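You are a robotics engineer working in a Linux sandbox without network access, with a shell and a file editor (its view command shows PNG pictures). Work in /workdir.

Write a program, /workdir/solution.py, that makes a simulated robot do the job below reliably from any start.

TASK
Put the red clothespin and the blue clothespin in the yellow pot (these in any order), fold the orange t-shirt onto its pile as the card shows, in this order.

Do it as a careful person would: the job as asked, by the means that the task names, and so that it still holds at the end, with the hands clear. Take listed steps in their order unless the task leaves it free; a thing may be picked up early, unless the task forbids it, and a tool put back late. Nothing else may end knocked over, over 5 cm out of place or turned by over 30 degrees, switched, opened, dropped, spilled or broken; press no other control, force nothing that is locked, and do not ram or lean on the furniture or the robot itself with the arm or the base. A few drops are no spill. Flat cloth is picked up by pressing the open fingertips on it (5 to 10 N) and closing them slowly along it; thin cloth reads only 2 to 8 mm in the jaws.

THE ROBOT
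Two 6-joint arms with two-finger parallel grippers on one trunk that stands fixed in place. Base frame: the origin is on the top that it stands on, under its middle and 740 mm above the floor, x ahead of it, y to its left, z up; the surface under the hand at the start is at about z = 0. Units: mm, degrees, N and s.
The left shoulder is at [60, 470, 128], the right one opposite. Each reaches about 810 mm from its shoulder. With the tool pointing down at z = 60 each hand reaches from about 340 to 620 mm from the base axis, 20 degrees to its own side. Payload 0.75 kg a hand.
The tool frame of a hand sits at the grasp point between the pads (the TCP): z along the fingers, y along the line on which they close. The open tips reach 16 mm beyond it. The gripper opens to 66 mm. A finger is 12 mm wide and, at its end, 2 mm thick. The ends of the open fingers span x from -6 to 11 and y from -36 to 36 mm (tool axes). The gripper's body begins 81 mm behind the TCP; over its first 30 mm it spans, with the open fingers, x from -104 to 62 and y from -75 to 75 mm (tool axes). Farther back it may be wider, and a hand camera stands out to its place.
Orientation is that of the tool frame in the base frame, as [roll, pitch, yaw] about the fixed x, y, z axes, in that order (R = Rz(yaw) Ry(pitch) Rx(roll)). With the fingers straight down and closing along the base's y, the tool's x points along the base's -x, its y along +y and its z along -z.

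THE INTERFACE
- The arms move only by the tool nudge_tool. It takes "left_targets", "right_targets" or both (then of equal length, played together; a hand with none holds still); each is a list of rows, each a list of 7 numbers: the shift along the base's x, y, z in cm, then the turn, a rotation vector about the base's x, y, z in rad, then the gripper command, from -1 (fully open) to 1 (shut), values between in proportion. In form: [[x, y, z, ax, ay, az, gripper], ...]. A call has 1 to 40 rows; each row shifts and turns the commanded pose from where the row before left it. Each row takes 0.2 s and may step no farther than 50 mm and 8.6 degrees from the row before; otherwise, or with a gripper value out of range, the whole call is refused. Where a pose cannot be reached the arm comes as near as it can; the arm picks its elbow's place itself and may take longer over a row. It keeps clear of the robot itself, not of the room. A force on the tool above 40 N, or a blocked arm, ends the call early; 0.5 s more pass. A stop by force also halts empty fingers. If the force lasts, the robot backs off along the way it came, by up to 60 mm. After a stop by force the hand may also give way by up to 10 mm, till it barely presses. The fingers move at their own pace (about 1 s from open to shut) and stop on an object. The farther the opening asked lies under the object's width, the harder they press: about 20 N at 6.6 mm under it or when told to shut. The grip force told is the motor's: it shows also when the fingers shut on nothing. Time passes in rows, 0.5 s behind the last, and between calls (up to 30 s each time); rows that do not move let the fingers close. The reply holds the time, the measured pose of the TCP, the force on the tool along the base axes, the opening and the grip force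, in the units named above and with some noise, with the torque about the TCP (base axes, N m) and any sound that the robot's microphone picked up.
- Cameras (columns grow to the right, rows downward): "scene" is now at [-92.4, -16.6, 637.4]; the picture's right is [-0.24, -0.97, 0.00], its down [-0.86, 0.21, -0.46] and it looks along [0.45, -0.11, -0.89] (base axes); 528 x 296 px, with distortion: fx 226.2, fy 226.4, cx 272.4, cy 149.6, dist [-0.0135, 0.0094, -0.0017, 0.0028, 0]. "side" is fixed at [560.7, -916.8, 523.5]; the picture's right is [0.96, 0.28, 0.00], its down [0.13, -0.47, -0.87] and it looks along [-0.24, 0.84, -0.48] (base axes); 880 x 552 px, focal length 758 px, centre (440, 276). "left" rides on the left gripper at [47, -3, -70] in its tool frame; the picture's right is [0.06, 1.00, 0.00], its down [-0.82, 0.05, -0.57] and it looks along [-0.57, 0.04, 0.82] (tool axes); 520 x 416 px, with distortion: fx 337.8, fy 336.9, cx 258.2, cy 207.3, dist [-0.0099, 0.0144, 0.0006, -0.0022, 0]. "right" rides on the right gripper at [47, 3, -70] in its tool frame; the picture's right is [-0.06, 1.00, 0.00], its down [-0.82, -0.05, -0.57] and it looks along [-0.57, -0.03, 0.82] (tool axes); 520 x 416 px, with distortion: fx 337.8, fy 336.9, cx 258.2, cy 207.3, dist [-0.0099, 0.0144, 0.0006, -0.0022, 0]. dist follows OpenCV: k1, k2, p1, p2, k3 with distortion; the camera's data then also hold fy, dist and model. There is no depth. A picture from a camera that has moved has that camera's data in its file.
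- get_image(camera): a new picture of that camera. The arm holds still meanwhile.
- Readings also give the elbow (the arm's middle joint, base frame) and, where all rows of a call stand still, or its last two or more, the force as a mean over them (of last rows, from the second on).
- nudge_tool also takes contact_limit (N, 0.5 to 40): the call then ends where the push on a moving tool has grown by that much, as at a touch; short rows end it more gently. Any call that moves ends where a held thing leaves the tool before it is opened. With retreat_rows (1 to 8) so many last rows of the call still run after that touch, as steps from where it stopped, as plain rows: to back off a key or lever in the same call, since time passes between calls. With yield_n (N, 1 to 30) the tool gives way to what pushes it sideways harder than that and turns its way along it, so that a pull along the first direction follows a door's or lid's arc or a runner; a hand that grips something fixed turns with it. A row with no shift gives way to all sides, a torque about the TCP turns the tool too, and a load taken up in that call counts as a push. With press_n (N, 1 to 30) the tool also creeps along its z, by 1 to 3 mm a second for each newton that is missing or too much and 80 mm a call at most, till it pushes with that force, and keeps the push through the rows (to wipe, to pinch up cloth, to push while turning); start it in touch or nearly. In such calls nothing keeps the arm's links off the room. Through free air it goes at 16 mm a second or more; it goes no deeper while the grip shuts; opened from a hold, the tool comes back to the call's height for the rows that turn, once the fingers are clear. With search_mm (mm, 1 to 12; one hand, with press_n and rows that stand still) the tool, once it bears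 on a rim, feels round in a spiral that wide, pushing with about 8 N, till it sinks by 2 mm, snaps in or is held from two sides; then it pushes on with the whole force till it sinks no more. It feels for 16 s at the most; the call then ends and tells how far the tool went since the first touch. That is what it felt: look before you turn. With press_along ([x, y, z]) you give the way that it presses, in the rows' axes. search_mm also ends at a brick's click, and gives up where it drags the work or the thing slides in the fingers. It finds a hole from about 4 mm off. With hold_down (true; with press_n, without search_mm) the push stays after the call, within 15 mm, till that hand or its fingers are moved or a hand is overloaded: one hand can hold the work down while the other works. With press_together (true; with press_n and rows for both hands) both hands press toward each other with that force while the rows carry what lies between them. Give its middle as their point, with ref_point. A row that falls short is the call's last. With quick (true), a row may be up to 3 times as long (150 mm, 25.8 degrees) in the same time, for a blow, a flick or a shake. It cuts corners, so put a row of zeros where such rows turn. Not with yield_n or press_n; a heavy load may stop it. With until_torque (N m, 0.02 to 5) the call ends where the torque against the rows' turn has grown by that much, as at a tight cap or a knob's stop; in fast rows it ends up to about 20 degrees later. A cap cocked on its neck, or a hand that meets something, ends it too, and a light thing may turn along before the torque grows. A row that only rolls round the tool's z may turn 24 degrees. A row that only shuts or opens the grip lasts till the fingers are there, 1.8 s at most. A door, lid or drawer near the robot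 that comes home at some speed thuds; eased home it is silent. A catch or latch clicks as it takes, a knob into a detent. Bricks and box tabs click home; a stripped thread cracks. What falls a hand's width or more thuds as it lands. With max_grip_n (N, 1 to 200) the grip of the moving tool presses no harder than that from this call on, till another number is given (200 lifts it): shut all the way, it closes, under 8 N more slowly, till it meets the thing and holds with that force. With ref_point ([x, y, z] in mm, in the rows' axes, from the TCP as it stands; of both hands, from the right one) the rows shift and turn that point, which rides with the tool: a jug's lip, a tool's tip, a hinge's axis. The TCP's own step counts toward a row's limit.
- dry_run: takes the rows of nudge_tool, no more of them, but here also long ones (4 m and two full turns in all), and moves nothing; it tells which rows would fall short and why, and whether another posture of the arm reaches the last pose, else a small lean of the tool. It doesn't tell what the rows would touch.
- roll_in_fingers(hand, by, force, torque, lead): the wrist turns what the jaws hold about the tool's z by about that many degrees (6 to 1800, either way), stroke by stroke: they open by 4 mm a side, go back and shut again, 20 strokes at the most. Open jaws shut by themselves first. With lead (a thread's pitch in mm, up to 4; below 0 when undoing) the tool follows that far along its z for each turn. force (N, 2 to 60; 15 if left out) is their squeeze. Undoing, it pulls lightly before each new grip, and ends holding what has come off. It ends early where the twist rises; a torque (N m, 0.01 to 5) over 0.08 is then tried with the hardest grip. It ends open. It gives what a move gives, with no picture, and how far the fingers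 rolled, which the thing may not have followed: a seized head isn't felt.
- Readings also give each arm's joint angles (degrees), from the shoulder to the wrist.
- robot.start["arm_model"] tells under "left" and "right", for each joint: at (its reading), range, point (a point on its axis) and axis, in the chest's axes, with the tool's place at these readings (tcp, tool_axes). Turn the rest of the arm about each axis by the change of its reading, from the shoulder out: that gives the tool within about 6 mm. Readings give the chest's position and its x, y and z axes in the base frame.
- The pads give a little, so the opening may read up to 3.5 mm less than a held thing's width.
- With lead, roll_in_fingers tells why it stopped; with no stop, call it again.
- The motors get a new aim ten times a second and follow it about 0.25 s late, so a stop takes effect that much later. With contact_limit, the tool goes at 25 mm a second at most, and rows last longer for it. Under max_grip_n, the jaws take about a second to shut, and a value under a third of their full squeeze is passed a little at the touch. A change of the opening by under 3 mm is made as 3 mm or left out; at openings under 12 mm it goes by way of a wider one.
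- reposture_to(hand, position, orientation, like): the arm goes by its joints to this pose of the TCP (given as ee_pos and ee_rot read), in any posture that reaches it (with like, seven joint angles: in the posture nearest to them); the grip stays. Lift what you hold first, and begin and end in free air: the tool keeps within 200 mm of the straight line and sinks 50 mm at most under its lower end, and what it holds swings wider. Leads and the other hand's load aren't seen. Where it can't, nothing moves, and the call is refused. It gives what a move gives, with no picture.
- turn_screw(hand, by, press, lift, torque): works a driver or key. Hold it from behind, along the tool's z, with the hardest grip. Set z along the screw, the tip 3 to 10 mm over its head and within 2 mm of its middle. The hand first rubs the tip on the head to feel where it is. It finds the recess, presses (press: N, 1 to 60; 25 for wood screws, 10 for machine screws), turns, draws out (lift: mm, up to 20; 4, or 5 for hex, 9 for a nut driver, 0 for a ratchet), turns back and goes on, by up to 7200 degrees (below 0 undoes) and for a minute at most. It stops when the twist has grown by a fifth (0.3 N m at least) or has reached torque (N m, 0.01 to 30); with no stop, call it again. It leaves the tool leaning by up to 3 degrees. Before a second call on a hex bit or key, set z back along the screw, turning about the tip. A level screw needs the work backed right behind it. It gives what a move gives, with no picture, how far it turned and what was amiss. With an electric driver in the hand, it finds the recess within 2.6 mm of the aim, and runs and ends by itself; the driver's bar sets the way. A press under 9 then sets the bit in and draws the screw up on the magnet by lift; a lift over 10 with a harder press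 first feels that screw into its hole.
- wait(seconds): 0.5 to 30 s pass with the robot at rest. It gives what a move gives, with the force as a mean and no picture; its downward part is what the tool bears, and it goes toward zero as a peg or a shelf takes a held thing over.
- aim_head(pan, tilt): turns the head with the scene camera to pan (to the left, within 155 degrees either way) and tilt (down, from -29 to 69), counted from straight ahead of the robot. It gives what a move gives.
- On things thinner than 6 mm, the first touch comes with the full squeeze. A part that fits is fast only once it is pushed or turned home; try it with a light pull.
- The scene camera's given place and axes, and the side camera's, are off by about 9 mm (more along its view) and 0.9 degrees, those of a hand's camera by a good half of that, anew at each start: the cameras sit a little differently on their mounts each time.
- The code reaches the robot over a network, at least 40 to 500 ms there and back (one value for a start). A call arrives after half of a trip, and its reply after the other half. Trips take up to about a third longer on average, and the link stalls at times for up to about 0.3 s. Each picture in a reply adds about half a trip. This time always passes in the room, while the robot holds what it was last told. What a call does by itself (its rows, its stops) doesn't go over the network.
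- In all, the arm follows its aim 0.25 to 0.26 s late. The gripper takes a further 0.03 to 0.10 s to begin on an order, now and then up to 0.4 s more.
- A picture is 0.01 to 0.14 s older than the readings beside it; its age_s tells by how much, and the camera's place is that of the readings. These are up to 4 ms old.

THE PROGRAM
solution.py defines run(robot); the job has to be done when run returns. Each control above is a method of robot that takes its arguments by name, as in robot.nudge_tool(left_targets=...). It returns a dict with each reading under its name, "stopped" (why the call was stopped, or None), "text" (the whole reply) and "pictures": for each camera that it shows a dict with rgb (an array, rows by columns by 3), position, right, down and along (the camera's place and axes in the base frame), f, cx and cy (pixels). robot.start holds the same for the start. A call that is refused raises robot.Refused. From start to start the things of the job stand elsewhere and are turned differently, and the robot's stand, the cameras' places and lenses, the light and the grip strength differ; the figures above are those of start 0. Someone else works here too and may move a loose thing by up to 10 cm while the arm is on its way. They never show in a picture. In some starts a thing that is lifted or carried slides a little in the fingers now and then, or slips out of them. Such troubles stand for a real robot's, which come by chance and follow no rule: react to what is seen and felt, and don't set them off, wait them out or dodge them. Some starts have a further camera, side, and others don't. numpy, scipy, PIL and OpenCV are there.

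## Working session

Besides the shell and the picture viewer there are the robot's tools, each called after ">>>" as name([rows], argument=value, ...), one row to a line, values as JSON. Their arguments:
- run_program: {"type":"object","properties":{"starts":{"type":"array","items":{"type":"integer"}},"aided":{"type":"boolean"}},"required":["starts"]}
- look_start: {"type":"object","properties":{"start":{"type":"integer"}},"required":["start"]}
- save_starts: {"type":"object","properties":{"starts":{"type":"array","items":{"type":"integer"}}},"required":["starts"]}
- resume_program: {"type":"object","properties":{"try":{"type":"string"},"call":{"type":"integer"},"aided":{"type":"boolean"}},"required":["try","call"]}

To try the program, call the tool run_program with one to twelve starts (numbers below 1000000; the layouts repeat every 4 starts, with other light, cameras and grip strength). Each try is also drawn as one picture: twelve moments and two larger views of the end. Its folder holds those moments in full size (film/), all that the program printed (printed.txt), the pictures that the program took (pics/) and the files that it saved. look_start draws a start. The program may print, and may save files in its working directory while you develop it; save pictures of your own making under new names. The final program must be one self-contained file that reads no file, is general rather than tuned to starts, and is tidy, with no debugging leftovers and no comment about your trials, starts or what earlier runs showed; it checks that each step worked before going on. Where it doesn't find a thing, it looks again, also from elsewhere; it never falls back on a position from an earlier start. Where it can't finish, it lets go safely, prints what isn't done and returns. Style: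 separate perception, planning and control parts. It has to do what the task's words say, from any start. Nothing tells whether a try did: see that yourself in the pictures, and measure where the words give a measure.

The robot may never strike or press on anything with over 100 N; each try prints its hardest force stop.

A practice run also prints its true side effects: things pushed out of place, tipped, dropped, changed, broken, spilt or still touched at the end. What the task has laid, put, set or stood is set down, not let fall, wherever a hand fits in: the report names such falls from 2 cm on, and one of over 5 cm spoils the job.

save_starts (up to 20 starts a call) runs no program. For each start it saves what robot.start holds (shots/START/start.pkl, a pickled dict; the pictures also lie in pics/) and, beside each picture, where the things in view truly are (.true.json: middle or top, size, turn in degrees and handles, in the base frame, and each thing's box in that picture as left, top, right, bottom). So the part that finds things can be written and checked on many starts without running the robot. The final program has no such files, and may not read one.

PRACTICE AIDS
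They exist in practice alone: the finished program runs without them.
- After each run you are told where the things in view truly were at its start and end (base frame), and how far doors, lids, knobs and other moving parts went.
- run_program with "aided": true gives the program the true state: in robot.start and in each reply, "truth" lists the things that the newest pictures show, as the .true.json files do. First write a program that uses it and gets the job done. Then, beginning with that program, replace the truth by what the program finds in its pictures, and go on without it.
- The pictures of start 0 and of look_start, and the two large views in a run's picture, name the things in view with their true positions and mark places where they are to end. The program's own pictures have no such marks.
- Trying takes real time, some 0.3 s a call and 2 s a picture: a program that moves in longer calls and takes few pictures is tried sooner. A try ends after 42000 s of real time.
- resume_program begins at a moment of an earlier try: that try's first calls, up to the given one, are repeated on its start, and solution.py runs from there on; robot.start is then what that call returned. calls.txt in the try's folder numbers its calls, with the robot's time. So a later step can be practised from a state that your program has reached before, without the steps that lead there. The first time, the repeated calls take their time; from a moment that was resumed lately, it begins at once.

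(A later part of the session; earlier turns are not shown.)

```bash
cd /workdir && wc -l p/*.py && cat p/3planning.py
```

```text
  109 p/1geometry.py
  434 p/2perception.py
  444 p/3planning.py
  223 p/4control.py
  364 p/5task.py
   91 p/dev.py
 1665 total
# ================================================================ planning: the arms' reach

HANDS = ('left', 'right')
SIDE = {'left': 1., 'right': -1.}
OTHER = {'left': 'right', 'right': 'left'}
SHOULDER = {hand: np.array([60., 470. * SIDE[hand], 128.]) for hand in HANDS}
UPPER_ARM, FOREARM, HAND = 306., 300., 216.
TIP = 16.           # the fingertips lie this far beyond the TCP
OPENING = 66.
EMPTY, FIRM = .1, 1.3       # what shut fingers read with nothing in them, and at least with a good hold on cloth
ROLL_RANGE = 166.
UPRIGHT = np.zeros(2)

Pose = namedtuple('Pose', 'at turn gap', defaults=(None,) * 3)      # at: the point between the fingertips
# deeper: how the grasp is shifted after a miss; firm: what the shut fingers read with all the layers wanted
Grasp = namedtuple('Grasp', 'at yaw gap deeper lean height firm', defaults=(np.zeros(2), UPRIGHT, 18., FIRM))


def leaned(turn, lean):
    """Swings the fingertips toward a level vector, by as many degrees as it is long."""
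    return spun(point(-turned(lean), 0) * math.pi / 180) @ turn


def orient(yaw, lean=UPRIGHT):
    """Fingers down, closing across the heading yaw; then leaned."""
    return leaned(spun(UP * math.radians(yaw)) @ np.diag([-1., 1., -1.]), lean)


def yaw_of(turn):
    return heading(turn[:, 1]) - 90


def outward(hand, at):
    return unit(at[:2] - SHOULDER[hand][:2])


def joints(hand, at, turn):
    """Elbow-up joint angles: base, shoulder, elbow, forearm roll, wrist pitch, tool roll."""
    wrist = at - HAND * turn[:, 2] - SHOULDER[hand]
    span = norm(wrist)
    if not 150 < span < UPPER_ARM + FOREARM - 4:
        return None
    line = math.atan2(math.hypot(*wrist[:2]), wrist[2])
    upper = line - math.acos((UPPER_ARM ** 2 + span ** 2 - FOREARM ** 2) / (2 * UPPER_ARM * span))
    fore = line + math.acos((FOREARM ** 2 + span ** 2 - UPPER_ARM ** 2) / (2 * FOREARM * span))
    base = heading(wrist)
    ahead = compass(base)
    forearm = np.array([point(ahead * math.cos(fore), -math.sin(fore)), point(turned(ahead), 0),
                        point(ahead * math.sin(fore), math.cos(fore))])
    tool = forearm @ turn
    shoulder = math.degrees(upper) - 11.3
    return np.array([base, shoulder, math.degrees(fore) - shoulder, heading((tool[0, 2], -tool[1, 2])),
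                     math.degrees(math.acos(min(1., max(-1., tool[2, 2])))), heading((-tool[2, 0], -tool[2, 1]))])


def slack(hand, at, turn):
    """Degrees left before a joint's end, a straight elbow or a straight wrist."""
    angles = joints(hand, at, turn)
    if angles is None:
        return -90.
    _, shoulder, elbow, roll, pitch, _ = angles
    return min(70 - shoulder, shoulder + 100, elbow - 34, 170 - elbow, 160 - abs(roll), pitch - 14, 125 - pitch)


def tool_roll(hand, pose):
    angles = joints(hand, pose.at, pose.turn)
    return 0. if angles is None else angles[5]


def unwound(hand, before, pose):
    """The pose, rolled back as far as it would wind the wrist past its end."""
    start = tool_roll(hand, before)
    roll = start + wrap(tool_roll(hand, pose) - start)
    excess = roll - np.clip(roll, -ROLL_RANGE, ROLL_RANGE)
    return pose._replace(turn=pose.turn @ spun(UP * math.radians(excess)))


def reaching(hand, at, turn, way=None):
    """The turn, leaned along a way no farther than the arm needs to get there."""
    way = outward(hand, at) if way is None else way
    best, most = turn, slack(hand, at, turn)
    for degrees in [*range(2, 110, 2), *range(-2, -40, -2)]:
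        if most > 5:
            break
        tried = leaned(turn, way * degrees)
        left = slack(hand, at, tried)
        if left > most + .5:
            best, most = tried, left
    return best


def stance(hand, xy, z, yaw, lean=UPRIGHT, gap=None):
    """A pose within reach; what lean the reach asks for keeps both fingertips level, if it can."""
    at = point(xy, z)
    share = compass(yaw) @ outward(hand, at)
    turn = reaching(hand, at, orient(yaw, lean), compass(yaw) * np.sign(share) if abs(share) > .7 else None)
    return Pose(at, turn if slack(hand, at, turn) > 5 else reaching(hand, at, orient(yaw, lean)), gap)


def parked(hand):
    """Out of the head camera's sight of the top's middle, pot and pile."""
    return Pose(np.array([200., 400. * SIDE[hand], 285.]), orient(-40 * SIDE[hand]), OPENING)


def yaw_for(hand, at, closing):
    """The yaw at which the jaws close along a direction, with the wrist least rolled."""
    ahead = heading(outward(hand, at))
    return ahead + wrap(heading(closing) + 90 - ahead, 180)


def grasp_along(hand, at, closing, gap, deeper, **more):
    return Grasp(at, yaw_for(hand, at, closing), gap, deeper, **more)


def can_pinch(hand, at, edge, reach=690.):
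    return 175 < norm(at - SHOULDER[hand][:2]) < reach and at[0] < edge - 12 and norm(at) > 95


# ================================================================ planning: spreading the shirt

HEM_HAND, COLLAR_HAND = 'left', 'right'
DIAGONAL = 460.     # between the grasps on a hem corner and on the opposite sleeve
HEAP_AREA = 46000.
SURE_FIT = 480.

# How the shirt is held by two hands: their distance, how far it hangs down from them, the y of the
# hem hand, and for each hand the x at which it lets go and how much higher it goes than the other.
Drape = namedtuple('Drape', 'span depth hem_y ends lifts')


def free_lane(pot, pile):
    """The y range that pot and pile leave free."""
    ys = np.concatenate([box.corners()[:, 1] for box in (pot, pile) if box])
    return ys[ys < 0].max(initial=-330.), ys[ys > 0].min(initial=360.) - 10


def heap_grasp(mask, edge, pile):
    """A hand and a place well inside the cloth, as near to the top's middle as may be."""
    depth = cv2.distanceTransform(mask.astype(np.uint8), cv2.DIST_L2, 5) * CELL
    merit = np.minimum(depth, 60) - .15 * np.linalg.norm(GRID - (280, -40), axis=-1)
    merit[~mask | (GRID[..., 0] > edge - 25) | (np.linalg.norm(GRID, axis=-1) < 100)] = -1e3
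    at = GRID[np.unravel_index(merit.argmax(), merit.shape)]
    hand = COLLAR_HAND if can_pinch(COLLAR_HAND, at, edge, 620) else HEM_HAND
    return hand, Grasp(at, heading(outward(hand, at)), OPENING, height=40. + PILE_HEIGHT * (pile.beyond(at) < 30))


def tip_grasp(hand, tip, inward):
    """One finger beyond the tip and one on the cloth, or one on either side where that keeps them level."""
    far = norm(tip - SHOULDER[hand][:2]) > 575
    if far and abs(inward @ outward(hand, tip)) > .7:
        return grasp_along(hand, tip + inward * 22, turned(inward), 50., 12 * inward)
    return grasp_along(hand, tip + inward * 12, inward, 50., 12 * inward)


def stray_grasp(mask, edge):
    """For cloth of unknown shape: a hand and the tip that lies farthest ahead, most often a hem corner."""
    for hand in HANDS:
        tip, inward = tip_of(mask, lambda points: points[:, 0] - [1e3 * (not can_pinch(hand, at, edge)) for at in points])
        if can_pinch(hand, tip, edge):
            return hand, tip_grasp(hand, tip, inward)
    raise Trouble('the t-shirt lies out of reach')


def hang_pose(hand, z=540.):
    xy = np.array([370., -65. * SIDE[hand]])
    return stance(hand, xy, z, heading(outward(hand, xy)))


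def trail_way(hand, length, lane, to_the_end):
    """Lays the hanging shirt down so that its lowest tip ends alone, where the other hand reaches it."""
    top = np.clip(length + 15, 220, 540)
    xy = np.array([165., np.clip(190. * SIDE[hand], lane[0] + 80, lane[1] - 80)])
    heights = [max(top - 250, 60)] + [45] * to_the_end
    return [hang_pose(hand, top)] + [stance(hand, xy, z, heading(outward(hand, xy))) for z in heights]


def sleeve_grasp(fit, side):
    """On a sleeve's upper edge, a little beyond the shoulder seam; None unless that lies flat and free."""
    uv = 182 * side, 350
    at, overlap = fit.place(*uv), fit.overlap(*uv)
    worse, better = sorted(fit.seen(part, side) for part in ('sleeve', 'cuff'))
    if fit.score + 100 * worse < SURE_FIT + 20 or better < .6 or overlap > -5 or fit.crease.depth(at) < 70:
        return None
    out = fit.way(*uv, (.55 * side, .84))
    if overlap > -40:
        return grasp_along(COLLAR_HAND, at + 6 * out, out, 34., -3 * out)
    far = norm(at - SHOULDER[COLLAR_HAND][:2]) > 575
    return grasp_along(COLLAR_HAND, at, out if far else fit.way(*uv, (.94 * side, .34)), 44., -6 * out)


def hem_grasp(mask, fit, side, gap=44.):
    """On a hem corner that lies flat and free, or is drawn out to a tip at the crease; else None."""
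    uv = 156 * side, 0
    corner = fit.place(*uv)
    flat = fit.crease.depth(corner) > 70
    out, within = (fit.way(*uv, (.7 * side, -.7)), 45) if flat else (unit(corner - fit.place(0, 200)), 100)
    tip, inward = tip_of(mask, lambda points: points @ out - 1e3 * (np.linalg.norm(points - corner, axis=1) > within))
    if fit.score < SURE_FIT or norm(tip - corner) > within or flat and fit.overlap(143 * side, 16) > -15:
        return None
    if flat and norm(tip - SHOULDER[HEM_HAND][:2]) < 600:
        return grasp_along(HEM_HAND, tip + fit.way(*uv, (-gap / 4 * side, 14)), fit.way(*uv, (1, 0)), gap, -5 * out)
    return tip_grasp(HEM_HAND, tip, inward)


def side_grasps(mask, fit, edge, gap=44.):
    """A hem corner and the sleeve of the same side, if the hands that are to hold them reach them."""
    for side in (1, -1):
        grasps = {HEM_HAND: hem_grasp(mask, fit, side, gap), COLLAR_HAND: sleeve_grasp(fit, side)}
        if all(grasp and can_pinch(hand, grasp.at, edge) for hand, grasp in grasps.items()):
            line = grasps[COLLAR_HAND].at - grasps[HEM_HAND].at
            if 280 < norm(line) < 400 and abs(wrap(heading(line) + 90)) < 75:
                return grasps
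    return None


def corner_grasp(mask, fit, edge):
    """A sleeve for the collar hand or a hem corner for the hem hand; the shirt then hangs by a diagonal."""
    sides = sorted((1, -1), key=lambda side: -fit.place(156 * side, 0)[0])
    options = [(COLLAR_HAND, sleeve_grasp(fit, side)) for side in sides]
    options += [(HEM_HAND, hem_grasp(mask, fit, side)) for side in sides]
    return next(((hand, grasp) for hand, grasp in options if grasp and can_pinch(hand, grasp.at, edge)), None)


def diagonal_drape(lane, reached=DIAGONAL):
    """Where the soft arms fell short of the span they hold less than a diagonal, and so they ease off."""
    span = max(DIAGONAL - 5 * max(DIAGONAL - 16 - reached, 0), 345.)
    hem_y = min(max(DIAGONAL / 2, lane[0] + 35 + DIAGONAL), lane[1] - 20) - (DIAGONAL - span) / 2
    return Drape(span, 320., hem_y, dict.fromkeys(HANDS, 135.), dict.fromkeys(HANDS, 0.))


def side_drape(grasps, lane):
    span = np.clip(norm(grasps[HEM_HAND].at - grasps[COLLAR_HAND].at) + 10, 342, 356)
    hem_y = min(max(200., lane[0] + 12 + SHIRT_LENGTH), lane[1] - 15) - 14
    return Drape(span, 405., hem_y, {HEM_HAND: 98., COLLAR_HAND: 68.}, {HEM_HAND: 0., COLLAR_HAND: 50.})


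def drape_y(hand, drape):
    return drape.hem_y - drape.span * (hand != HEM_HAND)


def raising_ways(held, drape, edge):
    """Lifts the shirt by both hands and hangs it beyond the top's edge."""
    line = (held[HEM_HAND].at - held[COLLAR_HAND].at)[:2]
    swing = wrap(90 - heading(line))
    middle = ((held[HEM_HAND].at + held[COLLAR_HAND].at)[:2] / 2 + (edge - 110, drape.hem_y - drape.span / 2)) / 2
    ways = {}
    for hand, (at, turn, _) in held.items():
        yaw = yaw_of(turn)
        between = middle + compass(heading(line) + .7 * swing) * SIDE[hand] * min(norm(line), drape.span) / 2
        hanging = stance(hand, (edge + 45, drape_y(hand, drape)), drape.depth + drape.lifts[hand] / 2, yaw + swing)
        ways[hand] = [stance(hand, at, max(at[2], 60), yaw), stance(hand, between, .55 * drape.depth, yaw + .7 * swing),
                      stance(hand, hanging.at - (105, 5 * SIDE[hand], 0), hanging.at[2], yaw + swing), hanging]
    return ways


def laying_ways(held, drape, edge):
    """Draws the hanging shirt back over the top's edge, which smooths it."""
    ways = {}
    for hand, pose in held.items():
        y, lift, low = drape_y(hand, drape), drape.lifts[hand], .53 * drape.depth
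        ways[hand] = [stance(hand, (x, y - inward * SIDE[hand]), z, yaw_of(pose.turn)) for x, inward, z in (
            (edge + 50, 0, low + lift), (edge - 60 - .6 * lift, 0, .46 * low + .9 * lift),
            (edge - 200 - .8 * lift, 0, 44 + .4 * lift), (drape.ends[hand], 4, 16))]
    return ways


def lies_flat(fit, held):
    """Spread out, with the hem on the hem hand's side and both hands on the near edge."""
    hem, sleeve = (fit.frame.local(held[hand].at[:2]) for hand in (HEM_HAND, COLLAR_HAND))
    parts = fit.seen('hem', 1, (156, 0)), fit.seen('side', 1), fit.seen('sleeve', 1), fit.seen('shoulder', 1)
    return (abs(wrap(heading(fit.frame.up) + 90)) < 12 and min(parts) > .75 and abs(fit.frame.scale - 1.02) < .055
            and -165 < hem[0] < -105 and -10 < hem[1] < 50 and -205 < sleeve[0] < -120 and 315 < sleeve[1] < 385)


# ================================================================ planning: folding

NEAR, FAR = -1, 1       # the shirt's sides, by the sign of u
CHEST_HALF = 88.        # half the folded shirt's width
HEM_HALF = 58.          # the hem ends beneath and spreads on the way, so it is made narrower
SPARE = {NEAR: 11., FAR: 3.}        # by how much a fold comes to lie within the line aimed at
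HEM_FROM, HEM_TO = 22., 330.        # the v at which the hem is taken and laid down
FLAP_GAP = 32.          # a small opening gathers little of a flap
STRIP_ROWS = np.arange(50., 331., 20.)

# leans: each hand's own; backward: added on the way; steep: how soon the hands rise to their full arch
Fold = namedtuple('Fold', 'ends height leans backward steep')


def fold_line(side, v):
    return side * np.interp(v, (20, 350), (HEM_HALF, CHEST_HALF))


def strip_misses(mask, frame):
    """By how much, along u, each edge misses its fold line, in each row."""
    edges = np.array([edges_at(mask, frame, v=v) for v in STRIP_ROWS]).T
    return {side: edge - fold_line(side, STRIP_ROWS) for side, edge in zip((NEAR, FAR), edges)}


def side_fold(frame, held, side):
    """Takes the held edge to its mirror image across that side's fold line."""
    hem, chest = (frame.place(fold_line(side, v) + SPARE[side] * side, v) for v in (20, 350))
    line = Line(hem, turned(unit(chest - hem)))
    ends = {hand: line.mirrored(pose.at[:2]) for hand, pose in held.items()}
    return Fold(ends, 17., dict.fromkeys(HANDS, UPRIGHT), 30., 6.)


def hem_fold(mask, frame):
    """Each hand takes one folded edge by the hem, with all its layers; returns the grasps and the fold."""
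    edges = dict(zip((NEAR, FAR), edges_at(mask, frame, v=HEM_FROM + 3)))
    shift = np.mean([fold_line(side, 0) - edge for side, edge in edges.items()])
    grasps, ends = {}, {}
    for hand, side in ((HEM_HAND, FAR), (COLLAR_HAND, NEAR)):
        inward = -side * frame.across
        grasps[hand] = grasp_along(hand, frame.place(edges[side] - 12 * side, HEM_FROM), inward, 50., 4 * inward,
                                   lean=17 * inward, height=24., firm=2.3)
        ends[hand] = frame.place(edges[side] + shift - 9 * side, HEM_TO)
    return grasps, Fold(ends, 34., {hand: grasp.lean for hand, grasp in grasps.items()}, 0., 2.5)


def fold_ways(held, fold):
    """An arch from each hand to its end, the hand leaning back from what it lays down."""
    ways = {}
    for hand, (at, turn, _) in held.items():
        travel = fold.ends[hand] - at[:2]
        ways[hand] = []
        for part in np.arange(1, 7) / 6:
            arch = .39 * norm(travel) * math.sin(math.pi * part) * min(fold.steep * part, 1)
            ways[hand].append(stance(hand, at[:2] + travel * (1 - math.cos(math.pi * part)) / 2,
                                     12 + (fold.height - 12) * part + arch,
                                     yaw_of(turn), fold.leans[hand] - unit(travel) * fold.backward * part))
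    return ways


def packet_lengths(mask, frame):
    """From the collar to the folded end, on either side."""
    return [frame.scale * (SHIRT_LENGTH - edges_at(mask, frame, u=side * CARRY_HALF)[0]) for side in (NEAR, FAR)]


def packet_faults(mask, frame, pile):
    """By how much a shirt with its hem folded up is skewed, too long or short, and too wide."""
    lengths = packet_lengths(mask, frame)
    u, v = frame.local(GRID[mask]).T
    return abs(lengths[0] - lengths[1]), abs(np.mean(lengths) - pile.length), np.abs(u).max() - CHEST_HALF


# ================================================================ planning: onto the pile

DOCK_X, DOCK_HEADING = 288., -13.       # where both hands reach the pile
CARRY_HALF = 62.    # half the distance between the hands on the folded end
CARRY_LEAN = 20.
CARRY_DEPTH = 11.   # how far within the folded end they hold it
END_LEAD = 4.       # how far the folded end is ahead of the fingertips that draw it


def packet_grasps(mask, frame):
    """The folded end, to either side of the collar's axis, with one finger of each hand scooping under it."""
    grasps = {}
    for hand in HANDS:
        u = SIDE[hand] * CARRY_HALF / frame.scale
        grasps[hand] = Grasp(frame.place(u, edges_at(mask, frame, u=u)[0] + CARRY_DEPTH), heading(frame.across), 54.,
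                             8 * frame.up, frame.way(-SIDE[hand] * (CARRY_LEAN - 2), 20), 34., 4.4)
    return grasps


def dock_for(grasps, pile):
    """The pile's place beside the folded shirt, with room for the hands between them."""
    y = max(grasp.at[1] for grasp in grasps.values()) + 82 + pile.width / 2
    return pile._replace(middle=np.array([DOCK_X, max(y, 130.)]), axis=compass(DOCK_HEADING))


def carry_pair(middle, z, yaw, lean=UPRIGHT):
    """Both hands side by side, leaned apart so that their bodies clear each other."""
    return {hand: stance(hand, middle + SIDE[hand] * CARRY_HALF * compass(yaw), z, yaw,
                         lean - SIDE[hand] * CARRY_LEAN * compass(yaw)) for hand in HANDS}


def pair_over(pile, along, above, lean):
    return carry_pair(pile.middle + along * pile.axis, PILE_HEIGHT + above, heading(turned(pile.axis)), -lean * pile.axis)


def packet_ways(grasps, frame, pile):
    """Lifts the folded end, turns the chest to the robot and leans the shirt against the pile's near edge."""
    start = np.mean([grasp.at for grasp in grasps.values()], 0)
    top = norm(frame.place(0, SHIRT_LENGTH) - start) + 38
    yaw, last_yaw = heading(frame.across), heading(turned(pile.axis))
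    lifted, before = start + 60 * frame.up, pile.middle - 172 * pile.axis
    pairs = [carry_pair(start + 25 * frame.up, 90, yaw), carry_pair(lifted, 190, yaw), carry_pair(lifted, top, yaw)]
    pairs += [carry_pair(lifted + (before - lifted) * part, top, yaw + (last_yaw - yaw) * part)
              for part in (.25, .5, .75, 1)]
    pairs += [pair_over(pile, -148, top - 40, 0), pair_over(pile, -86, 140, 10)]
    return {hand: [pair[hand] for pair in pairs] for hand in HANDS}


def drawing_pairs(pile, length):
    """The stops at which a folded shirt of some length is drawn farther onto the pile, till it lies on its middle."""
    last = .6 * length - 19
    return [pair_over(pile, *stop) for stop in ((14, 76, 25), (last - 30, 28, 38), (last, 22, 40), (last, 22, 40))]


def drawing_miss(mask, pile, hand, goal, at):
    """How far a hand's part of the folded end is from where it should be, along the pile and in height."""
    end = edges_at(mask, Frame(pile.middle, pile.axis), u=SIDE[hand] * (CARRY_HALF - 14))[1]
    short = (goal[:2] - pile.middle) @ pile.axis + END_LEAD - end
    return np.clip(point(short * pile.axis, goal[2] - at[2]), -25, 25)


def lay_faults(mask, pile):
    """By how much a shirt on the pile differs from it in size, misses its edges, and sticks out of its own box."""
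    rim = rim_of(mask)[0]
    local = Frame(pile.middle, pile.axis).local(rim)
    full = np.array([pile.width + 14, pile.length + 18])        # with its rounded sides and its collar's points
    misses = np.array([local.max(0), -local.min(0)]) - full / 2
    return np.abs(misses.sum(0)).max(), np.abs(misses).max(), box_of(mask).beyond(rim).max()


def pile_track(pile, goal):
    """The places on the arc that takes the pile nearest to a goal; pushed on a long side, it goes square to that."""
    travel = goal.middle[1] - pile.middle[1]

    def place(turn, part):
        chord = turned(compass(heading(pile.axis) + turn * part / 2))
        return pile._replace(middle=pile.middle + chord * travel * part / chord[1],
                             axis=compass(heading(pile.axis) + turn * part))

    def miss(turn):
        end = place(turn, 1)
        return math.hypot(norm(end.middle - goal.middle), 3 * wrap(heading(end.axis) - heading(goal.axis)))

    best = min(np.linspace(-1, 1, 31) * math.degrees(abs(travel) / 400), key=miss)
    return [place(best, part) for part in np.linspace(0, 1, 2 + int(abs(travel) / 35))]


def pile_push(pile, goal):
    """A hand, its touches on the pile's side, each with the way into it, and where they leave the pile."""
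    track = pile_track(pile, goal)
    sign = math.copysign(1, goal.middle[1] - pile.middle[1])
    touches = [(place.middle - sign * turned(place.axis) * (place.width / 2 + 4), sign * turned(place.axis))
               for place in track]
    if sign < 0 or touches[0][0][1] > 130:
        return 'left', touches, track[-1]
    count = sum(at[1] < 178 for at, _ in touches)
    return 'right', touches[:count], track[count - 1]
```

```bash
cd /workdir && cat p/5task.py
```

```text
# ================================================================ the job

PATIENCE = 1500.    # seconds, after which the shirt is not spread anew
LAY_LIMITS = 20., 19., 14.      # for the size, the edges and what sticks out


class Job:
    """Looks, has the steps planned and done, and checks each of them."""

    def __init__(self, robot):
        self.arms = Arms(robot)
        self.camera = ()
        self.edge = None
        self.pile = None
        self.pile_home = None
        self.pile_away = False
        self.load = None        # the outline of the shirt while it lies on the pile
        self.clearance = 4.     # of the fingertips over the top when they push the pile
        self.lays = 0

    # ---------------------------------------------------------------- looking

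    def look(self):
        return Scene(View(self.arms.picture('scene'), *self.camera), self.edge)

    def hand_look(self, hand):
        return Scene(View(self.arms.picture(hand)), self.edge)

    def find(self, what, finder):
        """A scene and what the finder sees in it; if need be the head is turned for another look."""
        for pan, tilt in ((None, None), (0, 60), (-25, 55), (25, 55)):
            if pan is not None:
                self.arms.aim_head(pan, tilt)
            scene = self.look()
            found = finder(scene)
            if pan:
                self.arms.aim_head()
            if found is not None:
                return scene, found
        raise Trouble(f'{what} is not in sight')

    def shirt(self, *heights):
        return self.find('the t-shirt', lambda scene: scene.shirt(*heights))

    def get_ready(self):
        """Clears the view; where the pile stands on the right, the job is done in mirror image."""
        arms = self.arms
        arms.aim_head()
        arms.move({hand: [Pose(point(at[:2] - 60 * outward(hand, at), max(at[2], 200))), parked(hand)]
                   for hand, (at, _, _) in arms.held().items()}, spin=60)
        if self.find('the pile', Scene.pile)[1].middle[1] < 0:
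            arms.mirror()

    def calibrate(self):
        """Shows the head camera the fingertips at some places, to learn how it sits on its mount."""
        arms = self.arms
        picture = arms.picture('scene')
        view = View(picture)
        scene = Scene(view)
        heap, self.edge = scene.shirt(70), scene.edge
        tips, pixels = [], []
        for x, y in ((150, 115), (130, 200), (255, 215), (385, 185)):
            spots = {hand: np.array([x, y * SIDE[hand]]) for hand in HANDS}
            spots = {hand: spot for hand, spot in spots.items()
                     if heap is None or area(heap) > HEAP_AREA or np.linalg.norm(GRID[heap] - spot, axis=1).min() > 40}
            if not spots:
                continue
            aways = {hand: unit(spot - view.eye[:2]) for hand, spot in spots.items()}
            arms.move({hand: [stance(hand, spot, z, heading(aways[hand]), -22 * aways[hand], 0.) for z in (140, 72)]
                       for hand, spot in spots.items()}, speed=300, spin=70)
            shown = View(arms.picture('scene'))
            for hand in spots:
                pixel = find_fingertips(shown, arms.at(hand), arms.turn(hand))
                if pixel is not None:
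                    tips.append(arms.at(hand))
                    pixels.append(pixel)
            arms.move({hand: [Pose(arms.aim[hand].at + 70 * UP)] for hand in spots}, speed=300)
        arms.park()
        if len(tips) < 3:
            raise Trouble('the fingertips were not seen')
        self.camera = fit_camera(picture, np.array(tips), np.array(pixels))
        self.edge = self.look().front_edge()

    # ---------------------------------------------------------------- the clothespins

    def pick_pin(self, hand, colour, pin, floor):
        """Grips a pin that lies at some height; returns its box as the hand's camera saw it, pointing as the hand does."""
        arms = self.arms
        for _ in range(4):
            yaw = yaw_for(hand, pin.middle, turned(pin.axis))
            arms.move({hand: [stance(hand, pin.middle - 22 * compass(yaw), floor + z, yaw, gap=46.) for z in (116, 46)]},
                      spin=60)
            seen = self.hand_look(hand).pin(colour, floor + 13)
            if seen is None:
                raise Trouble(f'the {colour} clothespin is no longer there')
            pin, before = seen, pin
            if norm(pin.middle - before.middle) < 30:
                break
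        yaw = yaw_for(hand, pin.middle, turned(pin.axis))
        arms.move({hand: [stance(hand, pin.middle - (arms.at(hand) - arms.aim[hand].at)[:2], floor + 32, yaw)]})
        arms.settle({hand: point(pin.middle, floor + 30)}, 2)
        arms.move({hand: [Pose(arms.aim[hand].at - 25 * UP)]}, speed=100)
        arms.settle({hand: point(pin.middle, floor + 5)})
        arms.move({hand: [Pose(gap=0)]}, max_grip_n=14)
        if not 7 < arms.gap(hand) < 26:
            arms.move({hand: [Pose(gap=46.)]})
            raise Trouble(f'the {colour} clothespin was missed')
        return pin._replace(axis=compass(yaw))

    def aim_at_pot(self, hand, colour, pin, pot, aside):
        """Brings the held pin over the pot; returns where the fingertips have to go down."""
        arms = self.arms
        for _ in range(3):
            pot = pot.facing(pin.axis)
            beside = aside * turned(pot.axis)
            arms.carry({hand: [stance(hand, pot.middle + beside, 66, heading(pot.axis))]}, speed=160)
            way = self.hand_look(hand).way_into_pot(colour, arms.at(hand), pin, pot)
            if way is not None and norm(way + beside) < 28:
                return arms.at(hand)[:2] + way + beside
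            arms.carry({hand: [stance(hand, pin.middle, 66, heading(pin.axis))]}, speed=160)
            pot = self.find('the pot', Scene.pot)[1]
        raise Trouble('the pot is not under the hand')

    def look_into(self, pot):
        """Looks from above with a hand's camera."""
        hand = min(HANDS, key=lambda hand: norm(pot.middle - SHOULDER[hand][:2]))
        way = pot.facing(outward(hand, pot.middle)).axis
        self.arms.move({hand: [stance(hand, pot.middle - 18 * way, 165, heading(way), -20 * way)]}, spin=60)
        scene = self.hand_look(hand)
        self.arms.park([hand])
        return scene

    def put_pin(self, colour, aside):
        arms = self.arms
        scene, pot = self.find('the pot', Scene.pot)
        outside = pot.beyond(GRID) > 4
        pin = scene.pin(colour, within=outside)
        if pin is None:
            above = self.look_into(pot)
            if above.in_pot(colour):
                return
            pin = above.pin(colour, POT_HEIGHT / 2) or self.find(
                f'the {colour} clothespin', lambda scene: scene.pin(colour, within=outside))[1]
        floor = POT_HEIGHT / 2 if pot.beyond(pin.middle) < 0 else 0.
        hand = min(HANDS, key=lambda hand: max(norm(at - SHOULDER[hand][:2]) for at in (pin.middle, pot.middle)))
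        pin = self.pick_pin(hand, colour, pin, floor)
        spot, height = pin.middle, arms.at(hand)[2]
        try:
            arms.carry({hand: [Pose(arms.aim[hand].at + (58 - floor / 2) * UP)]}, speed=160)
            spot = self.aim_at_pot(hand, colour, pin, pot, aside)
            height -= floor
        finally:
            if arms.holds(hand):
                arms.set_pin(hand, spot, height)
        if not self.look_into(self.find('the pot', Scene.pot)[1]).in_pot(colour):
            raise Trouble(f'the {colour} clothespin does not lie in the pot')

    # ---------------------------------------------------------------- spreading the shirt

    def unfold(self, hand, at_corner, lane):
        """Takes the lowest tip, hand after hand, until the shirt is held by a diagonal, and lays it out."""
        arms = self.arms
        for turn in range(6):
            arms.carry({hand: [Pose(arms.aim[hand].at + 100 * UP), hang_pose(hand)]}, spin=50)
            length = self.look().hanging_length(arms.at(hand))
            ready = at_corner and length > 430 - 10 * turn
            arms.carry({hand: trail_way(hand, length, lane, not ready)}, speed=220, spin=50)
            held, other = arms.at(hand)[:2], OTHER[hand]
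            if not ready:
                arms.let_go([hand], 50.)
            tip, inward = tip_of(self.shirt(4)[1], lambda points: points @ compass(-58 * SIDE[hand]))
            if not can_pinch(other, tip, self.edge, 700) or ready and norm(tip - held) < 190:
                raise Trouble('the lowest tip lies out of reach')
            arms.pinch({other: tip_grasp(other, tip, inward)})
            if ready:
                return self.lay_by_diagonal(lane)
            hand, at_corner = other, True
        raise Trouble('the t-shirt does not come loose')

    def lay_by_diagonal(self, lane):
        """Draws the hands apart and lays the shirt down."""
        arms = self.arms
        arms.carry(raising_ways(arms.held(), diagonal_drape(lane), self.edge), speed=220)
        drape = diagonal_drape(lane, norm(arms.at(HEM_HAND) - arms.at(COLLAR_HAND)))
        arms.carry(laying_ways(arms.held(), drape, self.edge), speed=190)
        arms.let_go(HANDS)

    def lay_by_side(self, grasps, lane):
        """Turns the shirt over like a page and draws it flat; the hands keep their hold."""
        arms, drape = self.arms, side_drape(grasps, lane)
        arms.pinch(grasps)
        arms.carry(raising_ways(arms.held(), drape, self.edge), speed=220)
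        arms.carry(laying_ways(arms.held(), drape, self.edge), speed=190)

    def take_up(self, mask, fit, pot, lane):
        """Lifts the shirt by the best place that offers, and lays it out anew."""
        clear = mask if pot is None else mask & (pot.beyond(GRID) > 35)
        heaped = area(mask) < HEAP_AREA or area(mask & (self.pile.beyond(GRID) < 0)) > 3000
        if heaped:
            hand, grasp = heap_grasp(clear, self.edge, self.pile)
            self.arms.grab(hand, grasp)
        else:
            hand, grasp = corner_grasp(mask, fit, self.edge) or stray_grasp(clear, self.edge)
            self.arms.pinch({hand: grasp})
        self.unfold(hand, not heaped, lane)

    def spread(self):
        """Brings the shirt flat and face down; returns its frame while the hands still hold its near edge."""
        laid = 0
        while self.arms.reading['time_s'] < PATIENCE:
            scene, mask = self.shirt(4)
            pot = scene.pot()
            fit, lane = fit_shirt(mask), free_lane(pot, self.pile)
            grasps = side_grasps(mask, fit, self.edge)
            if grasps is None:
                self.take_up(mask, fit, pot, lane)
                continue
            self.lay_by_side(grasps, lane)
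            laid += 1
            scene, mask = self.shirt(4)
            fit = fit_shirt(mask)
            if (lies_flat(fit, self.arms.held()) and not scene.shows_print(fit.frame)
                    and scene.wrinkles(fit.frame) < 6 + laid / 2):
                return fit.frame
            self.arms.let_go(HANDS)
        raise Trouble('the t-shirt does not come to lie flat')

    # ---------------------------------------------------------------- folding

    def fold(self, fold):
        """Carries what the hands hold over to the fold's ends and lets go; returns the shirt's patch."""
        arms = self.arms
        way = unit(fold.ends[HEM_HAND] - arms.at(HEM_HAND)[:2])
        arms.carry(fold_ways(arms.held(), fold), speed=140)
        arms.settle({hand: point(end, fold.height) for hand, end in fold.ends.items()}, 4)
        arms.let_go(HANDS, 16., point(18 * way, 14))
        return self.shirt(2, 12)[1]

    def fold_up(self):
        """Spreads and folds the shirt; returns its landmarks and its frame."""
        arms = self.arms
        frame = self.spread()
        mask = self.fold(side_fold(frame, arms.held(), NEAR))
        fit = fit_shirt(mask)
        grasps = side_grasps(mask, fit, self.edge, FLAP_GAP)
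        if grasps is None or fit.frame.up @ frame.up < .97 or np.abs(strip_misses(mask, fit.frame)[NEAR]).max() > 22:
            raise Trouble('the near side did not fold in')
        marks = Landmarks(mask, fit.frame, lasting_part)
        arms.pinch(grasps)
        frame = marks.track(self.shirt(2, 12)[1], fit.frame)
        mask = self.fold(side_fold(frame, arms.held(), FAR))
        frame = marks.track(mask, frame)
        if np.abs(strip_misses(mask, frame)[FAR]).max() > 25:
            raise Trouble('the far side did not fold in')
        grasps, fold = hem_fold(mask, frame)
        arms.pinch(grasps)
        frame = marks.track(self.fold(fold), frame, CHEST_PRINT[1])
        if max(packet_faults(self.shirt(4, 30)[1], frame, self.pile)) > 35:
            raise Trouble('the hem did not fold up squarely')
        return marks, frame

    # ---------------------------------------------------------------- the pile

    def track_pile(self):
        """Takes the pile's place from a picture; while the shirt covers it, from how that has moved."""
        scene, pile = self.look(), self.pile
        box, mask = scene.pile(), scene.shirt_on_pile()
        if box and max(abs(box.length - pile.length), abs(box.width - pile.width)) < 15:
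            self.pile = pile._replace(middle=box.middle, axis=box.axis)
        elif mask is not None and self.load:
            frame = self.load.follow(mask, pile.axis)
            self.pile = pile._replace(middle=frame.origin, axis=frame.up)
        elif mask is not None and pile.beyond(GRID[mask].mean(0)) < 0:
            self.load = Landmarks(mask, Frame(pile.middle, pile.axis))

    def slide_pile(self, goal):
        for _ in range(5):
            self.track_pile()
            if abs(goal.middle[1] - self.pile.middle[1]) < 20:
                return
            hand, touches, end = pile_push(self.pile, goal)
            try:
                self.arms.push(hand, touches, self.clearance)
            except Trouble:
                self.clearance = min(self.clearance + 2, 9)     # leaned fingers that rub the top dig in
                raise
            self.pile = end
        raise Trouble('the pile does not slide')

    def draw_onto_pile(self, length):
        """Draws the held shirt on, stop by stop, and corrects each hand by where its folded end is seen."""
        arms, shifts = self.arms, {hand: np.zeros(3) for hand in HANDS}
        for pair in drawing_pairs(self.pile, length):
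            arms.carry({hand: [pose._replace(at=pose.at + shifts[hand])] for hand, pose in pair.items()}, speed=150)
            scene = self.shirt(arms.at(HEM_HAND)[2])[0]
            for hand, pose in pair.items():
                at = arms.at(hand)
                shifts[hand] += drawing_miss(scene.shirt(at[2] + 3), self.pile, hand, pose.at, at)
        arms.let_go(HANDS, 22., point(30 * self.pile.axis, 8))

    def lay_on_pile(self, marks, frame):
        arms = self.arms
        self.pile = self.find('the pile', Scene.pile)[1]
        self.pile_home, self.pile_away, self.load = self.pile_home or self.pile, True, None
        self.slide_pile(dock_for(packet_grasps(self.shirt(4, 16)[1], frame), self.pile))
        mask = self.shirt(4, 16)[1]
        frame = marks.track(mask, frame, CHEST_PRINT[1])
        grasps = packet_grasps(mask, frame)
        arms.pinch(grasps)
        arms.carry(packet_ways(grasps, frame, self.pile), speed=150)
        self.pile = self.pile._replace(middle=self.pile.middle + 2 * self.pile.axis)
        self.draw_onto_pile(np.mean(packet_lengths(mask, frame)))
        scene, mask = self.find('the t-shirt', Scene.shirt_on_pile)
        excess = max(np.subtract(lay_faults(mask, self.pile), LAY_LIMITS))
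        self.lays += 1
        if excess > 2 * (self.lays - 1) or scene.pile(5000):
            raise Trouble('the t-shirt does not lie neatly on the pile')

    def put_pile_back(self):
        if self.pile_away:
            self.slide_pile(self.pile_home)
            self.pile_away = False

    def do_shirt(self):
        self.put_pile_back()
        self.pile = self.pile or self.find('the pile', Scene.pile)[1]
        self.lay_on_pile(*self.fold_up())

    # ---------------------------------------------------------------- all of it

    def insist(self, step, tries):
        """Tells whether a step worked within so many tries; after each that fails, the hands let go."""
        for _ in range(tries):
            try:
                step()
                return True
            except Trouble as trouble:
                print('trouble:', trouble)
                self.recover()
        return False

    def recover(self):
        for _ in range(3):
            try:
                return self.arms.set_down(-90. if self.pile_away else 0.)
            except Trouble as trouble:
                print('trouble:', trouble)

    def do(self):
        """Returns what is left undone."""
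        self.insist(self.get_ready, 2)
        self.insist(self.calibrate, 2)
        undone = [f'the {colour} clothespin is not in the pot' for colour, aside in (('blue', 16), ('red', -16))
                  if not self.insist(lambda: self.put_pin(colour, aside), 4)]
        if not self.insist(self.do_shirt, 12):
            undone.append('the t-shirt is not folded on its pile')
        if not self.insist(self.put_pile_back, 3):
            undone.append('the pile is not back in its place')
        return undone


def run(robot):
    undone = Job(robot).do()
    print('Not done: ' + '; '.join(undone) if undone else 'Done.')
```

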